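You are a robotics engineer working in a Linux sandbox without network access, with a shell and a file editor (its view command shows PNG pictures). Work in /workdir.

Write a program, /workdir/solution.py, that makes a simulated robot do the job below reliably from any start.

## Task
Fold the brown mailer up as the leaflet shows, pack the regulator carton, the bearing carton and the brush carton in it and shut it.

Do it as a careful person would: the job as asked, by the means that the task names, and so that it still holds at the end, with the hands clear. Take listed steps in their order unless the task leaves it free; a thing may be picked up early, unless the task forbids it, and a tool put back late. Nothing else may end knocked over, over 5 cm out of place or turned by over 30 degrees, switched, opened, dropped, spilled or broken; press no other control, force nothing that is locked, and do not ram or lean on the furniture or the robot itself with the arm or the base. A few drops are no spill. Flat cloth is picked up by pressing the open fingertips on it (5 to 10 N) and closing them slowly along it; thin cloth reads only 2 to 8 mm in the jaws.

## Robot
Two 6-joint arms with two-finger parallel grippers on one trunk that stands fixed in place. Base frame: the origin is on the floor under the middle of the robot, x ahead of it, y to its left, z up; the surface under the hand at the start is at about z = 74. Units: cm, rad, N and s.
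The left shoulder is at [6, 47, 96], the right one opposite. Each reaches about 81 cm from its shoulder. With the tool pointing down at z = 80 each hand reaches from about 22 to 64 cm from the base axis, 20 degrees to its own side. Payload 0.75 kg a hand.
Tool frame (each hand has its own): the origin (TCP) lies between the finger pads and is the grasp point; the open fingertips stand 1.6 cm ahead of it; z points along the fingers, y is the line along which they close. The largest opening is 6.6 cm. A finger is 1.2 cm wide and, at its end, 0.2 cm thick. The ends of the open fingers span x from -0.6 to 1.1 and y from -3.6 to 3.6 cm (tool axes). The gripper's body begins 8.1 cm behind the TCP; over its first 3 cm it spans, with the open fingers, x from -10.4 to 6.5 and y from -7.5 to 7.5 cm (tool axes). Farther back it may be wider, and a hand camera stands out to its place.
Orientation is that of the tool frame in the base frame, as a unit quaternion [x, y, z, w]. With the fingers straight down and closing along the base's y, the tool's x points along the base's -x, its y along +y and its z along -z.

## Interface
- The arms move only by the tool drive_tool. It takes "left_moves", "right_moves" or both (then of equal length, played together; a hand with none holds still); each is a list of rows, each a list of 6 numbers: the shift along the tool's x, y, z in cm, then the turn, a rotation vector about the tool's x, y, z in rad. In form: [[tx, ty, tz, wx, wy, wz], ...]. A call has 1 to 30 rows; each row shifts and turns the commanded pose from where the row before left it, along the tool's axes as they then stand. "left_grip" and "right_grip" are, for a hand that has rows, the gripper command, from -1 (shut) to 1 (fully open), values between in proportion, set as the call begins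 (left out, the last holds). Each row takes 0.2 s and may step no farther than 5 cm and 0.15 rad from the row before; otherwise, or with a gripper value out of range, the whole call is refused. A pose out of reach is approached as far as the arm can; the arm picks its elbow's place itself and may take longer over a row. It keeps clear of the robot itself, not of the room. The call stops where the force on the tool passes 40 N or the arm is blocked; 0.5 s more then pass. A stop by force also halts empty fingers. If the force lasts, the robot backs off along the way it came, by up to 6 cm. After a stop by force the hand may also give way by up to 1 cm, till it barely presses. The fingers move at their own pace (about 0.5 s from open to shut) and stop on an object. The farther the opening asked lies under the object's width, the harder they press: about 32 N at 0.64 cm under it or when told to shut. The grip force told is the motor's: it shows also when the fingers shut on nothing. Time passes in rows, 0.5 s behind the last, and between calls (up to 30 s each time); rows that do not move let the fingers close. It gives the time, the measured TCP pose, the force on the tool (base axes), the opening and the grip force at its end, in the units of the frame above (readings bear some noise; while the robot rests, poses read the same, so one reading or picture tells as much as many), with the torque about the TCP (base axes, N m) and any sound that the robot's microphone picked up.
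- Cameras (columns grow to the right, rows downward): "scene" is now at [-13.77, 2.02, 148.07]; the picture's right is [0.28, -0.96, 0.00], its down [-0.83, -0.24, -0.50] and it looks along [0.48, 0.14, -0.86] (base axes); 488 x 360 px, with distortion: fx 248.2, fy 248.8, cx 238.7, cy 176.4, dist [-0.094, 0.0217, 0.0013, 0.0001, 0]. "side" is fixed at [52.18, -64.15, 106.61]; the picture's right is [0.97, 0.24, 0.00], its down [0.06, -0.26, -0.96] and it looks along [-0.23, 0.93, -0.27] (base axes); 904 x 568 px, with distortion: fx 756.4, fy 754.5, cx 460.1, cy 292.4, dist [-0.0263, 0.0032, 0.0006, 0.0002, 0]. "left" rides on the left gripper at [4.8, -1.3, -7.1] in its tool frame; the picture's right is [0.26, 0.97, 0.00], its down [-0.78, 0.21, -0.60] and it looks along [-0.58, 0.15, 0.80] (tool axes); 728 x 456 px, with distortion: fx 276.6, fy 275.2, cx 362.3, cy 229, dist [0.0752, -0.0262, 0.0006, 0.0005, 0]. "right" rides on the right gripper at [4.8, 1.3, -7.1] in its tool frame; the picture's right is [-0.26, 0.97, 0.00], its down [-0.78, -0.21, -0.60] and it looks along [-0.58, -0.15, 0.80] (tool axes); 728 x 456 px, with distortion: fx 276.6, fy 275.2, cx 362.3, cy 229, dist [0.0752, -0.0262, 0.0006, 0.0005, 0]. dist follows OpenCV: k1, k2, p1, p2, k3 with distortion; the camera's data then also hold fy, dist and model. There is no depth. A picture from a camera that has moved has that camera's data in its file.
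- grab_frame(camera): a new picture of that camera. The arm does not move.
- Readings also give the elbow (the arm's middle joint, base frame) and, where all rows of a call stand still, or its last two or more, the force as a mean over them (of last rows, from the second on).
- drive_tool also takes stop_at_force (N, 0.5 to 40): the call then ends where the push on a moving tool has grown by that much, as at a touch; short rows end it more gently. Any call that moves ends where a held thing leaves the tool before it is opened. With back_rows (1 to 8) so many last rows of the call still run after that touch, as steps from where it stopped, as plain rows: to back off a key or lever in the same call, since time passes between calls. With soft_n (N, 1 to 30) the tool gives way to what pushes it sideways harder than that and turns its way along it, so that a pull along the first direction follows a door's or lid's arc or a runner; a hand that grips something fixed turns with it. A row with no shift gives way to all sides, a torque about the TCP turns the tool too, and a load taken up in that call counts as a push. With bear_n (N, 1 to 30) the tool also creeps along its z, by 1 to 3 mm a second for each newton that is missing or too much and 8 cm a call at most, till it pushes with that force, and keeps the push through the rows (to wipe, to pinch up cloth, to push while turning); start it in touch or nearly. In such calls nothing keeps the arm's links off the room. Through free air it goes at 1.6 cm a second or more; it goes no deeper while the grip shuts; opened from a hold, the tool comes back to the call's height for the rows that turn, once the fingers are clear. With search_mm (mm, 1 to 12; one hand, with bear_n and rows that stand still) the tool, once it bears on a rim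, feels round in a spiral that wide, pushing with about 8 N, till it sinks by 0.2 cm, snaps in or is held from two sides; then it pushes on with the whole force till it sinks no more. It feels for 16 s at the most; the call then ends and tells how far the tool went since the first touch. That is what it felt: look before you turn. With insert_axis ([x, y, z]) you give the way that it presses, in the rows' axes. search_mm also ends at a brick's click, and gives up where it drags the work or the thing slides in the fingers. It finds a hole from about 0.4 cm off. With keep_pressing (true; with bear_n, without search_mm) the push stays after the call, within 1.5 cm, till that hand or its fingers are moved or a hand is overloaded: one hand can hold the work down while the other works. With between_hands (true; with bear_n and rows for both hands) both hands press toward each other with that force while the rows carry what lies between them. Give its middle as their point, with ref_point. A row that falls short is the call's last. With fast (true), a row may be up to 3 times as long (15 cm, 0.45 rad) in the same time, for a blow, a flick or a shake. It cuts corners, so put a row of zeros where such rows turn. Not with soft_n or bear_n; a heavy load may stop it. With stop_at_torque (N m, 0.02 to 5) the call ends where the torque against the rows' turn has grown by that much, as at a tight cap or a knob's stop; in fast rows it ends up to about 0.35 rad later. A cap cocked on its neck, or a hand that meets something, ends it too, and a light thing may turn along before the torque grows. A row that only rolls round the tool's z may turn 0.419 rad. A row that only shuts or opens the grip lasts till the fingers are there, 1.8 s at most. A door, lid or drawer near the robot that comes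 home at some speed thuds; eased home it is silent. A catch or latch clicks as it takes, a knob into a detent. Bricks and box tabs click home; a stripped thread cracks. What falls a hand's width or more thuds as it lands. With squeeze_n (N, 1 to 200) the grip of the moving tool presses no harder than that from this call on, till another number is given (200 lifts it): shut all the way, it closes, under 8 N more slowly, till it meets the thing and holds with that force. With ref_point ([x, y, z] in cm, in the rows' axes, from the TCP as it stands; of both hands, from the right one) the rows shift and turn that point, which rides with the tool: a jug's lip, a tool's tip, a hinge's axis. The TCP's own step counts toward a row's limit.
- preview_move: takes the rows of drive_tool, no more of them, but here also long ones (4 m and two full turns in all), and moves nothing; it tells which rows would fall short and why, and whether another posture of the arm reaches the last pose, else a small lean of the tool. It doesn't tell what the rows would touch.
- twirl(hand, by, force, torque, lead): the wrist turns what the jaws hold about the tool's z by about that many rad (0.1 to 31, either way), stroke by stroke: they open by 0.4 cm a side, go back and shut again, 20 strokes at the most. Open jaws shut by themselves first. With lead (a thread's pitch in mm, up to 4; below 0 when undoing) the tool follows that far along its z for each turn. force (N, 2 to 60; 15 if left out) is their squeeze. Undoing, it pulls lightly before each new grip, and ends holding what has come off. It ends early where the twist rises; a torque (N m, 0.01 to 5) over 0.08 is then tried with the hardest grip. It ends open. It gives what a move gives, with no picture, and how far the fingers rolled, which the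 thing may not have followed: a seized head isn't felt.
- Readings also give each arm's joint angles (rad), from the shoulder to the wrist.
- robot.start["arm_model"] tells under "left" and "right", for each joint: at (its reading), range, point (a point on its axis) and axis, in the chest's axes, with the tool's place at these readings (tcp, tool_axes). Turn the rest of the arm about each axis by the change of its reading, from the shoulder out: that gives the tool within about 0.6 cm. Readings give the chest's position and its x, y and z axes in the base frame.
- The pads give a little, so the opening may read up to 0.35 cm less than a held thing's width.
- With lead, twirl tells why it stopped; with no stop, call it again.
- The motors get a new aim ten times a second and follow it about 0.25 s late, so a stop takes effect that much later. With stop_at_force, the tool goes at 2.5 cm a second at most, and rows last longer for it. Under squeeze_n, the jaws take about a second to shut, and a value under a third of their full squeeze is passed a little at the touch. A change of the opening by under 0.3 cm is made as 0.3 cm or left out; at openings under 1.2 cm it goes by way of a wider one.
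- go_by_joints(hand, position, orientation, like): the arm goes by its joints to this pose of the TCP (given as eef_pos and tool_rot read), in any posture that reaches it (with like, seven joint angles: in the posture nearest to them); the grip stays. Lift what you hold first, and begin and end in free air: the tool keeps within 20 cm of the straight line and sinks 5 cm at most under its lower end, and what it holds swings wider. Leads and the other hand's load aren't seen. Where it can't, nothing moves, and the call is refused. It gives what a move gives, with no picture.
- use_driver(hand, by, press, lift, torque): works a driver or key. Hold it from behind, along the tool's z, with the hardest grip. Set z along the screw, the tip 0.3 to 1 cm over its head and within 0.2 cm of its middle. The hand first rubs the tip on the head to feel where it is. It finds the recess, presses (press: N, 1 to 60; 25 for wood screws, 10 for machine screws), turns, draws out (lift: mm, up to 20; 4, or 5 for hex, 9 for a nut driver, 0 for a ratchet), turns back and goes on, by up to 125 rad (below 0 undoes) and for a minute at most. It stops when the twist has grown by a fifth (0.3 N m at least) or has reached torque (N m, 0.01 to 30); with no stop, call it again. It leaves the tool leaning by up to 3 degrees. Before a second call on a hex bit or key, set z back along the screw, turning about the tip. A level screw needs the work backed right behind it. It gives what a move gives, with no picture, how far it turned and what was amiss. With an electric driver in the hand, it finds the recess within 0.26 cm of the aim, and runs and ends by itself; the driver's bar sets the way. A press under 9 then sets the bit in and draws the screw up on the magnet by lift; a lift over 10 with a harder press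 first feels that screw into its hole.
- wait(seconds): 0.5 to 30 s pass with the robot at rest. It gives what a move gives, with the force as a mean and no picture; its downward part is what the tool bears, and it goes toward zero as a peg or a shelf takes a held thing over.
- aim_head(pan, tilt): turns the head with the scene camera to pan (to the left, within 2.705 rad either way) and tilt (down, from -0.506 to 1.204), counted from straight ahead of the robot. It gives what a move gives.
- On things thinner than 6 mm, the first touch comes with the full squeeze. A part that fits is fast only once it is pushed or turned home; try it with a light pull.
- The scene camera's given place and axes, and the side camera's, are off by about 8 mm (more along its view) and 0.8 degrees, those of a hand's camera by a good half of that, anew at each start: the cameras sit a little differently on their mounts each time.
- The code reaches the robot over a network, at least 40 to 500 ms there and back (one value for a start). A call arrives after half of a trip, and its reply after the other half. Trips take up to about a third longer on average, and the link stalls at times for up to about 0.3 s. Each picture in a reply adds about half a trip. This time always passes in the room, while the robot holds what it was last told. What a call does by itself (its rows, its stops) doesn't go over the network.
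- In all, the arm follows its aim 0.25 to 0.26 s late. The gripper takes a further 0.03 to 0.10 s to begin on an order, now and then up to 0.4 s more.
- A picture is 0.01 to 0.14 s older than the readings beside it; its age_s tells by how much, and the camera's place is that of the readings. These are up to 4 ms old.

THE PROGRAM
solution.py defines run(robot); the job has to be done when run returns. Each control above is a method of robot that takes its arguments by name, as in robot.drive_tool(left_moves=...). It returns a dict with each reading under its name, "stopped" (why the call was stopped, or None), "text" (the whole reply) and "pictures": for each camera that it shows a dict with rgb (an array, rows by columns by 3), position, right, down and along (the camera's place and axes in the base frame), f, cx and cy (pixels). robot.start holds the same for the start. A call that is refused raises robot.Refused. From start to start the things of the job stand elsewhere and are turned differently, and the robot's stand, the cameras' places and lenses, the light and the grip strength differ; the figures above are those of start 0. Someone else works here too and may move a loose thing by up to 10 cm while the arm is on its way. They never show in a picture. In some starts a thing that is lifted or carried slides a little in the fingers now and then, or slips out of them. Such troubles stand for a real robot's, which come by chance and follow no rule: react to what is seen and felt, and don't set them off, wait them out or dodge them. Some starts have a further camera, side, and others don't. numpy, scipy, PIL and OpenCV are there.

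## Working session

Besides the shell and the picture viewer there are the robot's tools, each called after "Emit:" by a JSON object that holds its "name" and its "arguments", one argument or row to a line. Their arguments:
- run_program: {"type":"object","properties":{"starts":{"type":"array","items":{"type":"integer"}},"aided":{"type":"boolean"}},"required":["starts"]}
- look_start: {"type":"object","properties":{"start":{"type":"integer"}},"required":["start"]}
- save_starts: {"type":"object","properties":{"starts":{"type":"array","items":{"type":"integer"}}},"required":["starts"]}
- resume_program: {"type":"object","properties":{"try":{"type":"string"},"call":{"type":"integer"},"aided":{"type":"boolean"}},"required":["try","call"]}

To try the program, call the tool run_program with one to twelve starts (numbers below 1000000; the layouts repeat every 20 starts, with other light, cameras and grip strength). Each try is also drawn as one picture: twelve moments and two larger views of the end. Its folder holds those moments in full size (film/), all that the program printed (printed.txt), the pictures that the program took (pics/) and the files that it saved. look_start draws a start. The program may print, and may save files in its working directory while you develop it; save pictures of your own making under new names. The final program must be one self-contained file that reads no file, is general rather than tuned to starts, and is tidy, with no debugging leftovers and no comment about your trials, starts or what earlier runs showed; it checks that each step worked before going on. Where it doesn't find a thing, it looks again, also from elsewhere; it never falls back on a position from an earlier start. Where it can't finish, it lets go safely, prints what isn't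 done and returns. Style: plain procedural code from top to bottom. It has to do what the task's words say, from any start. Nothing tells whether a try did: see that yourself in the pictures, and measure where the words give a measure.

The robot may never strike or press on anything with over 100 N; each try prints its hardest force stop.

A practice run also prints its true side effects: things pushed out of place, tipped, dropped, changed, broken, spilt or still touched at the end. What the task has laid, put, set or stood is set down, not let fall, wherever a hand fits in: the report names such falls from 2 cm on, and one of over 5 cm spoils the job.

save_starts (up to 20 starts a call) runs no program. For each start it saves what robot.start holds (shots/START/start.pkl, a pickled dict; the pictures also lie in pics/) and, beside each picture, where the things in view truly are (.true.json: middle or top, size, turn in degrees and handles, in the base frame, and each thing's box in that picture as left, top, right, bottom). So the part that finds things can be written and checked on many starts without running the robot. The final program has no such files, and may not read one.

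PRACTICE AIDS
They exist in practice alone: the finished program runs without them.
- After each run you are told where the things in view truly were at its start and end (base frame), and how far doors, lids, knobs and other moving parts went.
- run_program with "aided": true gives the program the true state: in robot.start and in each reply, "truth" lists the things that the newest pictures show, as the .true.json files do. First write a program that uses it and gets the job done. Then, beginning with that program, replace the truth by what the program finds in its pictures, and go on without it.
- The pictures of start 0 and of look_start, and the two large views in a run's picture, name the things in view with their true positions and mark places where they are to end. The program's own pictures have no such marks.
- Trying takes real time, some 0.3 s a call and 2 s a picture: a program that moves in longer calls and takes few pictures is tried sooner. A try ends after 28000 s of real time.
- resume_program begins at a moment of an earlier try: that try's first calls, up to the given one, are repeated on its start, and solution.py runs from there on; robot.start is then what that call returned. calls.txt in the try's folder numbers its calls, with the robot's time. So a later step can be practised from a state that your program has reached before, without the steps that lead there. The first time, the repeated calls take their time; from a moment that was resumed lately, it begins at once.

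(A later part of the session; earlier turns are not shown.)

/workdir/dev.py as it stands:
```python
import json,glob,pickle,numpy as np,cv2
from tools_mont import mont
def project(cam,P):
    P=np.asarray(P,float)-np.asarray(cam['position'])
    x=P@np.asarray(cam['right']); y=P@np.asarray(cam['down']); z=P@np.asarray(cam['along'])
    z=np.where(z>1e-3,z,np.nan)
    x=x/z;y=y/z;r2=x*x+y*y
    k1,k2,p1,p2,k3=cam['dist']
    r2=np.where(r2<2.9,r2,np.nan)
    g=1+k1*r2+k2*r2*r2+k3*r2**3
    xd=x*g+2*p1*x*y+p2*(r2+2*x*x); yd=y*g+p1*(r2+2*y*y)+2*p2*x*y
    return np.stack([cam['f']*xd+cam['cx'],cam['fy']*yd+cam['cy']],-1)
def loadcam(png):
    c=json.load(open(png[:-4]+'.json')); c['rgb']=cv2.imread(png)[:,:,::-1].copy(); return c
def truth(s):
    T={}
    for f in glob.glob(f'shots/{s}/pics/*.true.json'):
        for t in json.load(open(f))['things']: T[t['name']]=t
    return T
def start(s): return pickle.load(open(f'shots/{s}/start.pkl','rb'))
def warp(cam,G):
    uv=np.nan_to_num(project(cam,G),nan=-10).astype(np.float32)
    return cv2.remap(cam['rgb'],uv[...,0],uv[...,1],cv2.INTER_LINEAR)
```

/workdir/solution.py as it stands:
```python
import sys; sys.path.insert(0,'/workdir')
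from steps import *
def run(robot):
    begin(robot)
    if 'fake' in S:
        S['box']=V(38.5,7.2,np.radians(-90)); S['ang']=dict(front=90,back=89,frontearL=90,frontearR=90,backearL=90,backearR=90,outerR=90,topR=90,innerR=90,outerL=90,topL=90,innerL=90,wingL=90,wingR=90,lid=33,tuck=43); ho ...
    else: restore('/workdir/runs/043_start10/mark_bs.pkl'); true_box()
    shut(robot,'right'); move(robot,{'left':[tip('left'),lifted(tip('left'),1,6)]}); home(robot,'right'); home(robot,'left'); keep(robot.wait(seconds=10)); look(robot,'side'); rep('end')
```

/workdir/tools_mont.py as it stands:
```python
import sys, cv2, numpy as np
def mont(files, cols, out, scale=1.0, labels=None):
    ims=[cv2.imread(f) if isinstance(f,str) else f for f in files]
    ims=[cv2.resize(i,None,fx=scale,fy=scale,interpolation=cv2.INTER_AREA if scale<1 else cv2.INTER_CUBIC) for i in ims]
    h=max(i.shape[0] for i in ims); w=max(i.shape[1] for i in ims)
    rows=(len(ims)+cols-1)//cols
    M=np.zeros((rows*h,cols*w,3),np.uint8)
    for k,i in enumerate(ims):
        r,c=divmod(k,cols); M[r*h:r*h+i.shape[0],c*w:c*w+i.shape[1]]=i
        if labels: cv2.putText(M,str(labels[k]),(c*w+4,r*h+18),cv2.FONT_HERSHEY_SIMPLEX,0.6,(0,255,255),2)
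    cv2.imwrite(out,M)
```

View /workdir/tmp/a.png

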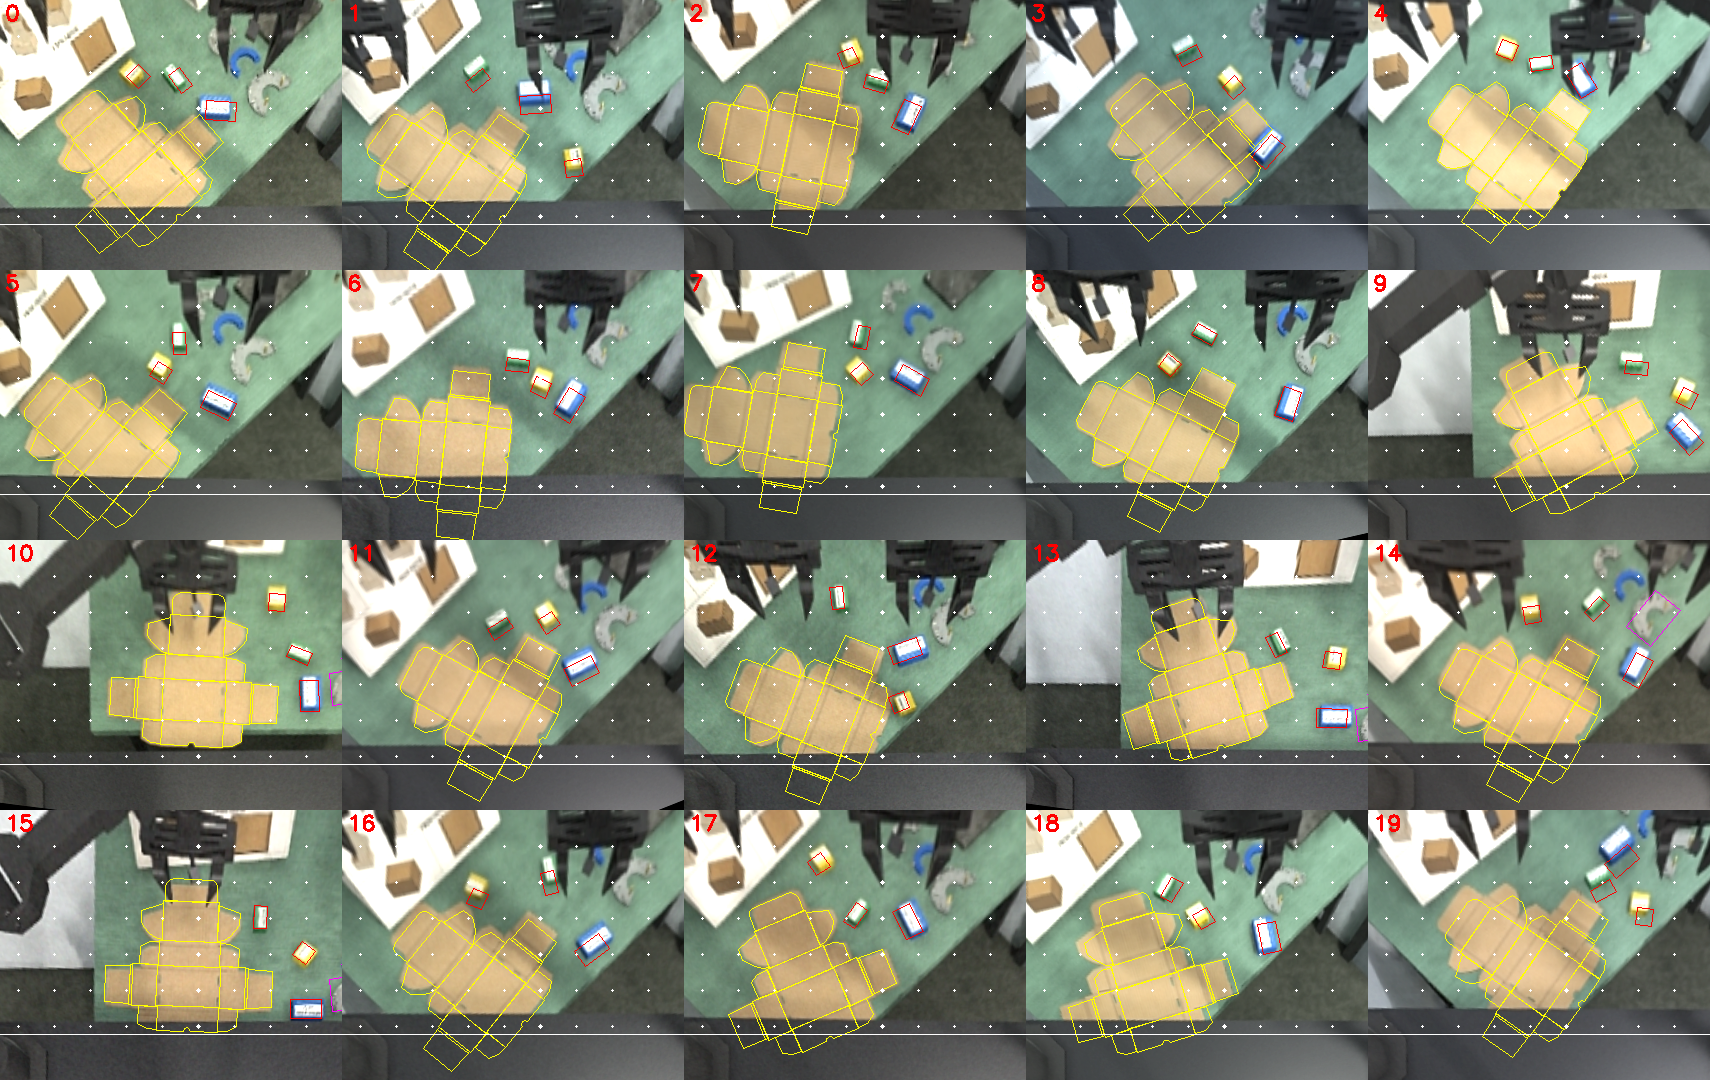

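View /workdir/start0/pics/000_scene.png

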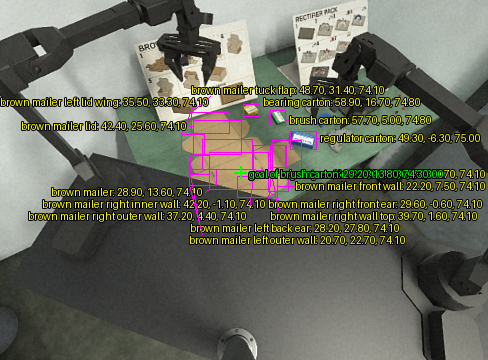

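```bash
cd /workdir
cat > tmp/c1.py <<'E'
import sys; sys.path.insert(0,'/workdir')
from dev import *
from geo import *
from kin import *
np.set_printoptions(linewidth=200,suppress=True,precision=2)
for s in range(20):
    T=truth(s); m=T['brown mailer']; out=[]
    for c in ('scene','left','right'):
        cam=loadcam(f'shots/{s}/pics/000_{c}.png'); f=cv2.GaussianBlur(cam['rgb'].astype(np.float32),(0,0),1)+4
        a=np.log(f[...,0]/f[...,1]); b=np.log(f[...,1]/f[...,2]); v=f[...,1]
        card=(a>0.05)&(v>60)&(b<0.6); ben=(a<-0.15)&(v>50)&(b>-0.1)
        out.append(f"{c} card {np.median(a[card]):.2f} {np.median(b[card]):.2f} {np.median(v[card]):3.0f} bench {np.median(a[ben]):.2f} {np.median(b[ben]):.2f} {np.median(v[ben]):3.0f}" if card.sum()>50 else c+' none')
    print(s,' | '.join(out))
print()
for s in range(20):
    T=truth(s); o=[]
    for n in ('regulator','bearing','brush'):
        t=T.get(n+' carton')
        if t: o.append(f"{n[:3]} ({t['centre'][0]:.0f},{t['centre'][1]:.0f}) {t['yaw']%180:3.0f} L{np.hypot(t['centre'][0]-6,t['centre'][1]-47):.0f} R{np.hypot(t['centre'][0]-6,t['centre'][1]+47):.0f}")
    print(s,' | '.join(o), [ (n[:12],t['centre'][:2],t['size']) for n,t in T.items() if 'mailer' not in n and 'carton' not in n and 'centre' in t][:3])
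E
python tmp/c1.py; python - <<'E'
import pickle
d=pickle.load(open('/workdir/tmp/cal.pkl','rb')); print(len(d),[(x[0],x[1]) for x in d]); print([type(x) for x in d[0]])
s=pickle.load(open('/workdir/shots/0/start.pkl','rb')); print(s.keys()); print({k:type(v) for k,v in s['pictures']['left'].items()})
E
cat runs/003_start10/solution.py | head -60
```

```text
0 scene card 0.15 0.32 158 bench -0.22 0.20 134 | left card 0.16 0.34 156 bench -0.21 0.22 125 | right card 0.10 0.30 155 bench -0.27 0.17 132
1 scene card 0.13 0.26 152 bench -0.25 0.13 131 | left card 0.07 0.20 148 bench -0.32 0.07 123 | right card 0.10 0.23 153 bench -0.27 0.11 142
2 scene card 0.16 0.30 135 bench -0.22 0.17 112 | left card 0.10 0.26 154 bench -0.27 0.12 124 | right card 0.16 0.28 157 bench -0.21 0.16 138
3 scene card 0.10 0.19 131 bench -0.29 0.06 113 | left card 0.10 0.21 134 bench -0.28 0.08 114 | right card 0.11 0.22 142 bench -0.27 0.09 127
4 scene card 0.12 0.25 170 bench -0.26 0.13 145 | left card 0.17 0.27 148 bench -0.21 0.14 122 | right card 0.12 0.26 158 bench -0.25 0.14 145
5 scene card 0.14 0.32 152 bench -0.23 0.20 128 | left card 0.15 0.31 150 bench -0.22 0.18 124 | right card 0.15 0.32 216 bench -0.20 0.20 190
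6 scene card 0.15 0.26 147 bench -0.23 0.13 126 | left card 0.13 0.28 134 bench -0.24 0.15 124 | right card 0.12 0.25 140 bench -0.25 0.13 121
7 scene card 0.13 0.30 133 bench -0.25 0.17 116 | left card 0.18 0.32 145 bench -0.19 0.18 124 | right card 0.05 -0.03  70 bench -0.18 0.11 170
8 scene card 0.12 0.28 151 bench -0.26 0.15 125 | left card 0.12 0.29 151 bench -0.26 0.16 122 | right card 0.08 0.27 135 bench -0.30 0.14 118
9 scene card 0.16 0.29 162 bench -0.21 0.18 138 | left card 0.15 0.30 145 bench -0.23 0.18 116 | right card 0.16 0.29 164 bench -0.21 0.17 138
10 scene card 0.16 0.34 154 bench -0.21 0.22 125 | left card 0.15 0.34 141 bench -0.23 0.21 109 | right card 0.15 0.32 171 bench -0.22 0.20 146
11 scene card 0.16 0.27 141 bench -0.21 0.14 119 | left card 0.16 0.27 140 bench -0.22 0.13 113 | right card 0.20 0.31 137 bench -0.17 0.19 128
12 scene card 0.15 0.29 139 bench -0.23 0.17 116 | left card 0.15 0.29 146 bench -0.23 0.16 119 | right card 0.16 0.28 136 bench -0.22 0.15 126
13 scene card 0.16 0.26 147 bench -0.21 0.15 130 | left card 0.19 0.30 160 bench -0.18 0.18 140 | right card 0.14 0.26 164 bench -0.23 0.15 136
14 scene card 0.18 0.29 149 bench -0.19 0.18 123 | left card 0.16 0.27 160 bench -0.21 0.15 129 | right card 0.19 0.27 176 bench -0.17 0.16 155
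15 scene card 0.16 0.27 134 bench -0.21 0.16 115 | left card 0.19 0.28 152 bench -0.18 0.17 125 | right card 0.16 0.25 142 bench -0.19 0.16 140
16 scene card 0.15 0.29 140 bench -0.23 0.16 116 | left card 0.11 0.29 143 bench -0.27 0.15 117 | right card 0.16 0.29 147 bench -0.21 0.16 130
17 scene card 0.16 0.29 126 bench -0.22 0.16 114 | left card 0.14 0.27 129 bench -0.24 0.14 113 | right card 0.10 0.28 140 bench -0.28 0.15 124
18 scene card 0.13 0.29 147 bench -0.24 0.16 135 | left card 0.16 0.33 125 bench -0.22 0.19 120 | right card 0.14 0.29 155 bench -0.23 0.17 141
19 scene card 0.15 0.25 144 bench -0.22 0.13 123 | left card 0.14 0.27 154 bench -0.23 0.15 134 | right card 0.14 0.25 180 bench -0.22 0.12 179

0 reg (49,-6)  87 L69 R59 | bea (59,17) 136 L61 R83 | bru (58,5)  36 L67 R73 []
1 reg (51,1)  94 L64 R66 | bea (33,-9)   9 L63 R47 | bru (58,17) 129 L60 R83 []
2 reg (48,-7) 156 L68 R58 | bea (64,10)  22 L69 R81 | bru (57,2)  73 L68 R70 []
3 reg (38,-12) 140 L67 R47 | bea (56,-3)  43 L70 R67 | bru (65,10) 118 L69 R82 []
4 reg (58,-4)  32 L73 R67 | bea (66,16)  69 L68 R87 | bru (62,7)  99 L69 R78 []
5 reg (43,-6)  65 L64 R55 | bea (52,10)  58 L58 R73 | bru (60,5)   2 L68 R75 []
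6 reg (42,-8) 148 L66 R53 | bea (48,-0)  67 L63 R63 | bru (54,6)  83 L63 R72 []
7 reg (50,-8)  60 L70 R58 | bea (51,6) 133 L61 R69 | bru (61,6) 168 L69 R76 []
8 reg (43,-18) 162 L75 R47 | bea (54,15)  50 L57 R78 | bru (62,6)  61 L70 R77 []
9 reg (34,-33)  43 L85 R31 | bea (44,-34)  64 L89 R41 | bru (53,-20)  84 L81 R54 []
10 reg (37,-31)   1 L84 R35 | bea (63,-22)  87 L89 R62 | bru (48,-28)  67 L86 R46 [('large heat s', [39.2, -43.3], [13.0, 8.9, 2.8]), ('lead frame', [49.9, -44.6], [8.9, 6.4, 0.8])]
11 reg (44,-11) 117 L70 R52 | bea (57,-2)  34 L71 R68 | bru (56,11) 124 L61 R76 []
12 reg (49,-6) 109 L69 R59 | bea (35,-5)  22 L59 R51 | bru (64,13)   7 L67 R83 []
13 reg (31,-30)  89 L81 R30 | bea (47,-30) 172 L87 R44 | bru (51,-14)  26 L76 R56 [('lead frame', [39.9, -44.6], [8.9, 6.4, 0.8]), ('large heat s', [29.2, -43.3], [13.0, 8.9, 2.8]), ('small heat s', [48.6, -44.8], [8.6, 5.8, 1.4])]
14 reg (44,-20) 152 L77 R47 | bea (59,10)  98 L65 R78 | bru (61,-8) 136 L78 R67 [('large heat s', [58.3, -24.1], [13.0, 8.9, 2.8])]
15 reg (25,-30)  90 L79 R25 | bea (40,-29) 142 L84 R39 | bru (50,-17) 179 L78 R53 [('lead frame', [39.9, -44.6], [8.9, 6.4, 0.8]), ('small heat s', [48.6, -44.8], [8.6, 5.8, 1.4]), ('large heat s', [29.2, -43.3], [13.0, 8.9, 2.8])]
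16 reg (41,-14) 127 L71 R48 | bea (55,18)  67 L58 R81 | bru (60,-2)  12 L73 R70 []
17 reg (49,-7)  27 L69 R59 | bea (65,18) 125 L66 R88 | bru (51,8) 145 L60 R71 []
18 reg (45,-12)  12 L71 R52 | bea (50,6) 122 L60 R69 | bru (58,15) 150 L61 R81 []
19 reg (66,-15) 131 L86 R68 | bea (50,-22)  83 L82 R51 | bru (58,-10) 120 L77 R63 []
52 [(10, 'left'), (10, 'left'), (10, 'left'), (10, 'left'), (10, 'left'), (10, 'left'), (10, 'left'), (10, 'left'), (10, 'left'), (10, 'left'), (10, 'left'), (10, 'left'), (10, 'left'), (10, 'right'), (10, 'right'), (10, 'right'), (10, 'right'), (10, 'right'), (10, 'right'), (10, 'right'), (10, 'right'), (10, 'right'), (10, 'right'), (10, 'right'), (10, 'right'), (10, 'right'), (15, 'left'), (15, 'left'), (15, 'left'), (15, 'left'), (15, 'left'), (15, 'left'), (15, 'left'), (15, 'left'), (15, 'left'), (15, 'left'), (15, 'left'), (15, 'left'), (15, 'left'), (15, 'right'), (15, 'right'), (15, 'right'), (15, 'right'), (15, 'right'), (15, 'right'), (15, 'right'), (15, 'right'), (15, 'right'), (15, 'right'), (15, 'right'), (15, 'right'), (15, 'right')]
[<class 'int'>, <class 'str'>, <class 'dict'>, <class 'tuple'>, <class 'numpy.ndarray'>, <class 'tuple'>, <class 'numpy.float64'>, <class 'numpy.ndarray'>, <class 'numpy.ndarray'>, <class 'numpy.ndarray'>]
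dict_keys(['stopped', 'text', 'time', 'left_eef_pos', 'left_tool_rot', 'left_contact_force', 'left_moment', 'left_grip_width', 'left_finger_force', 'left_joint angles', 'left_elbow', 'right_eef_pos', 'right_tool_rot', 'right_contact_force', 'right_moment', 'right_grip_width', 'right_finger_force', 'right_joint angles', 'right_elbow', 'chest position', 'chest axes', 'head pan, tilt', 'pictures', 'arm_model'])
{'position': <class 'numpy.ndarray'>, 'right': <class 'numpy.ndarray'>, 'down': <class 'numpy.ndarray'>, 'along': <class 'numpy.ndarray'>, 'f': <class 'float'>, 'cx': <class 'float'>, 'cy': <class 'float'>, 'fy': <class 'float'>, 'dist': <class 'numpy.ndarray'>, 'model': <class 'str'>, 'age_s': <class 'float'>, 'rgb': <class 'numpy.ndarray'>}
import sys; sys.path.insert(0,'/workdir')
from mot0 import *
def run(robot):
    begin(robot)
    P=lambda *a:np.array(a,float)
    for h,s in (('left',1),('right',-1)):
        for p,z,y in [
            (P(35,3*s,98),(0,0,-1),(0,1,0)),
            (P(27,3*s,96),(0,0,-1),(0,1,0)),
            (P(45,3*s,96),(-0.4,0,-1),(0,1,0)),
            (P(38,12*s,92),(-0.4,0,-1),(0,1,0)),
            (P(35,0,88),(0,-0.7*s,-1),(0,1,0)),
            (P(35,-8*s,86),(0,-1*s,-1),(0,1,0)),
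            (P(35,5*s,88),(0,0,-1),(s,1,0)),
            (P(35,5*s,90),(0,0,-1),(s,0,0)),
            (P(35,0,84),(0,-0.7*s,-1),(s,0,0)),
            (P(35,15*s,84),(0,0.3*s,-1),(s,0,0)),
            (P(30,8*s,84),(0.5,-0.3*s,-1),(s,0.5,0)),
            (P(40,8*s,84),(-0.5,-0.3*s,-1),(s,1,0)),
            (P(35,5*s,82),(0,0,-1),(0,1,0)),
            ]:
            drive(robot,{h:[(p,frame(z,y))]})
            look(robot,h)
        drive(robot,{h:[(P(35,5*s,100),frame((0,0,-1),(0,1,0))),(P(32,35*s,100),frame((0,0,-1),(0,1,0)))]})
    look(robot,'scene')
    pickle.dump(S['log'],open('log.pkl','wb'))
```

```bash
cd /workdir && cat > tmp/c2.py <<'E'
import sys; sys.path.insert(0,'/workdir')
from dev import *
import json
rows=[]
for s in (0,3,5,9,12,19):
    row=[]
    for n in ('regulator','bearing','brush'):
        for c in ('scene','right','left'):
            cam=loadcam(f'shots/{s}/pics/000_{c}.png')
            t=[t for t in json.load(open(f'shots/{s}/pics/000_{c}.true.json'))['things'] if t['name']==n+' carton']
            im=np.zeros((150,150,3),np.uint8)
            if t:
                b=t[0]['box']; cx,cy=(b[0]+b[2])/2,(b[1]+b[3])/2; r=max(b[2]-b[0],b[3]-b[1])*0.8
                M=np.array([[75/r,0,75-cx*75/r],[0,75/r,75-cy*75/r]]); im=cv2.warpAffine(cam['rgb'],M,(150,150),flags=cv2.INTER_NEAREST)
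            row.append(im)
    rows.append(np.hstack(row))
cv2.imwrite('tmp/a.png',np.vstack(rows)[:,:,::-1])
E
python tmp/c2.py
```

```text
Traceback (most recent call last):
  File "/workdir/tmp/c2.py", line 13, in <module>
    b=t[0]['box']; cx,cy=(b[0]+b[2])/2,(b[1]+b[3])/2; r=max(b[2]-b[0],b[3]-b[1])*0.8
      ~~~~^^^^^^^
KeyError: 'box'
```

View /workdir/tmp/a.png

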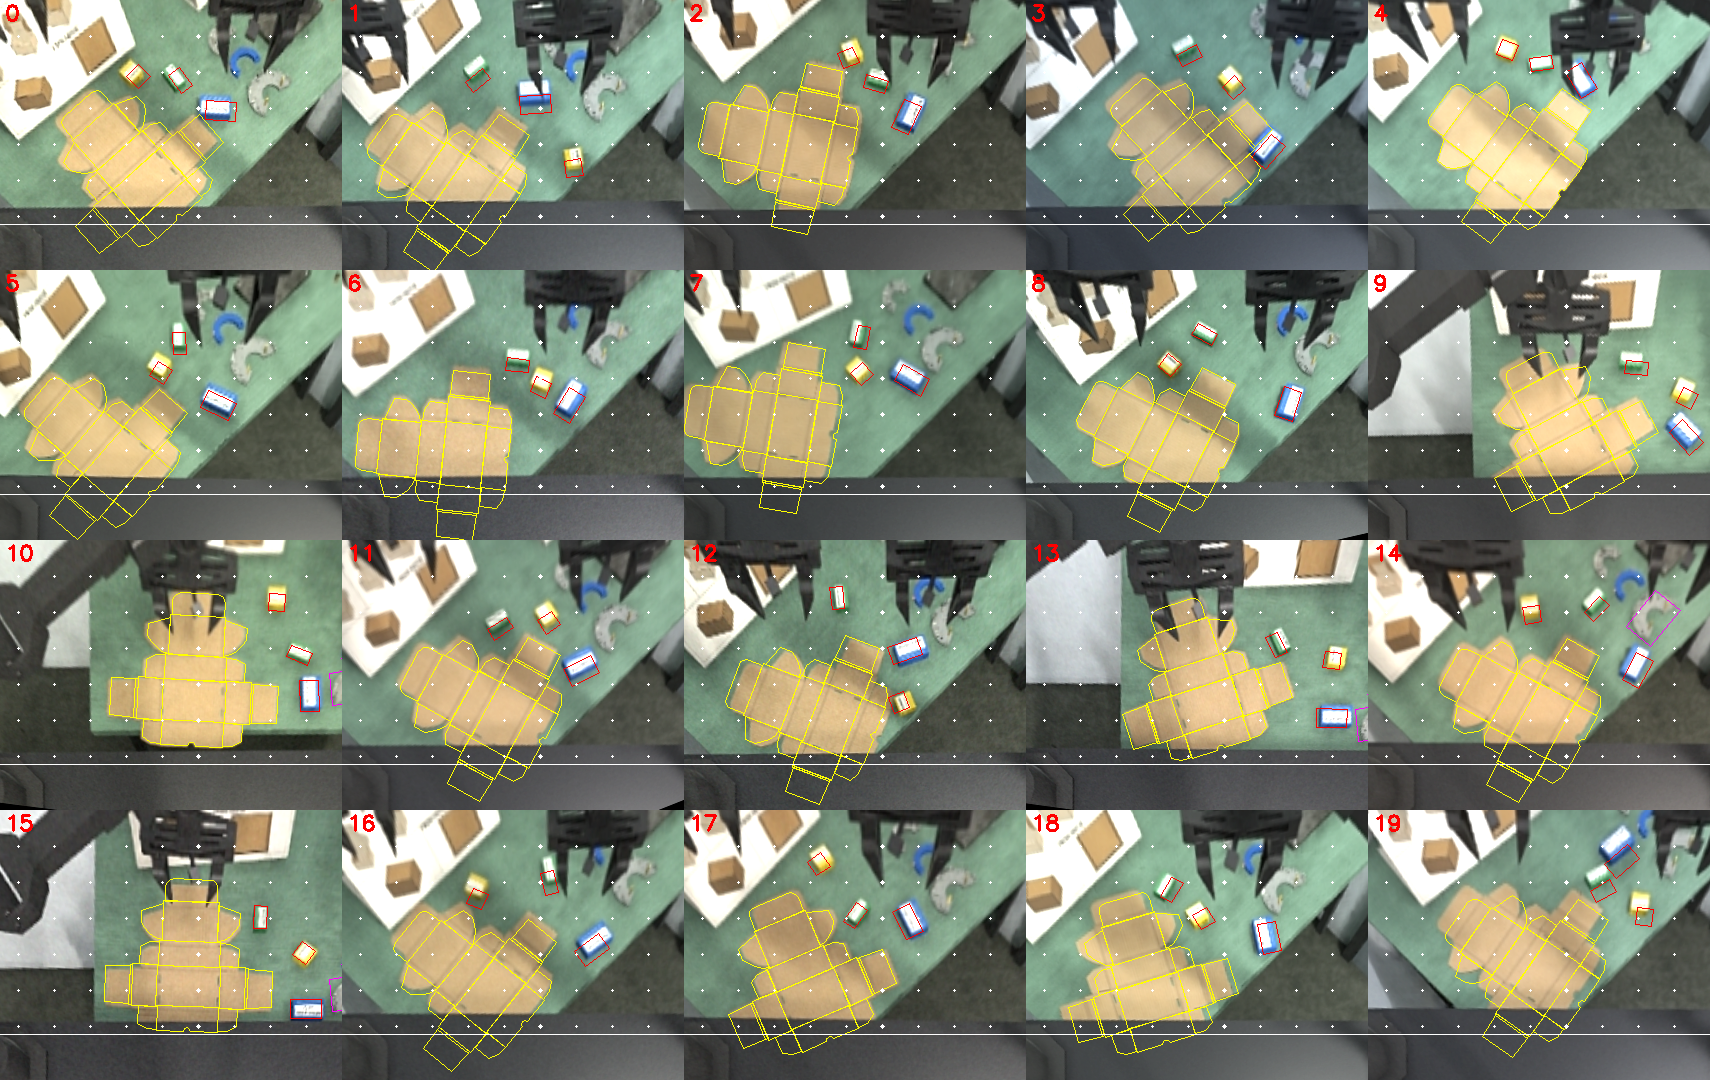

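```bash
cd /workdir && sed -i "s/if t\['name'\]==n+' carton'\]/if t['name']==n+' carton' and 'box' in t]/" tmp/c2.py && python tmp/c2.py && python -c "
import cv2
i=cv2.imread('/workdir/tmp/a.png'); print(i.shape)"
```

```text
(900, 1350, 3)
```

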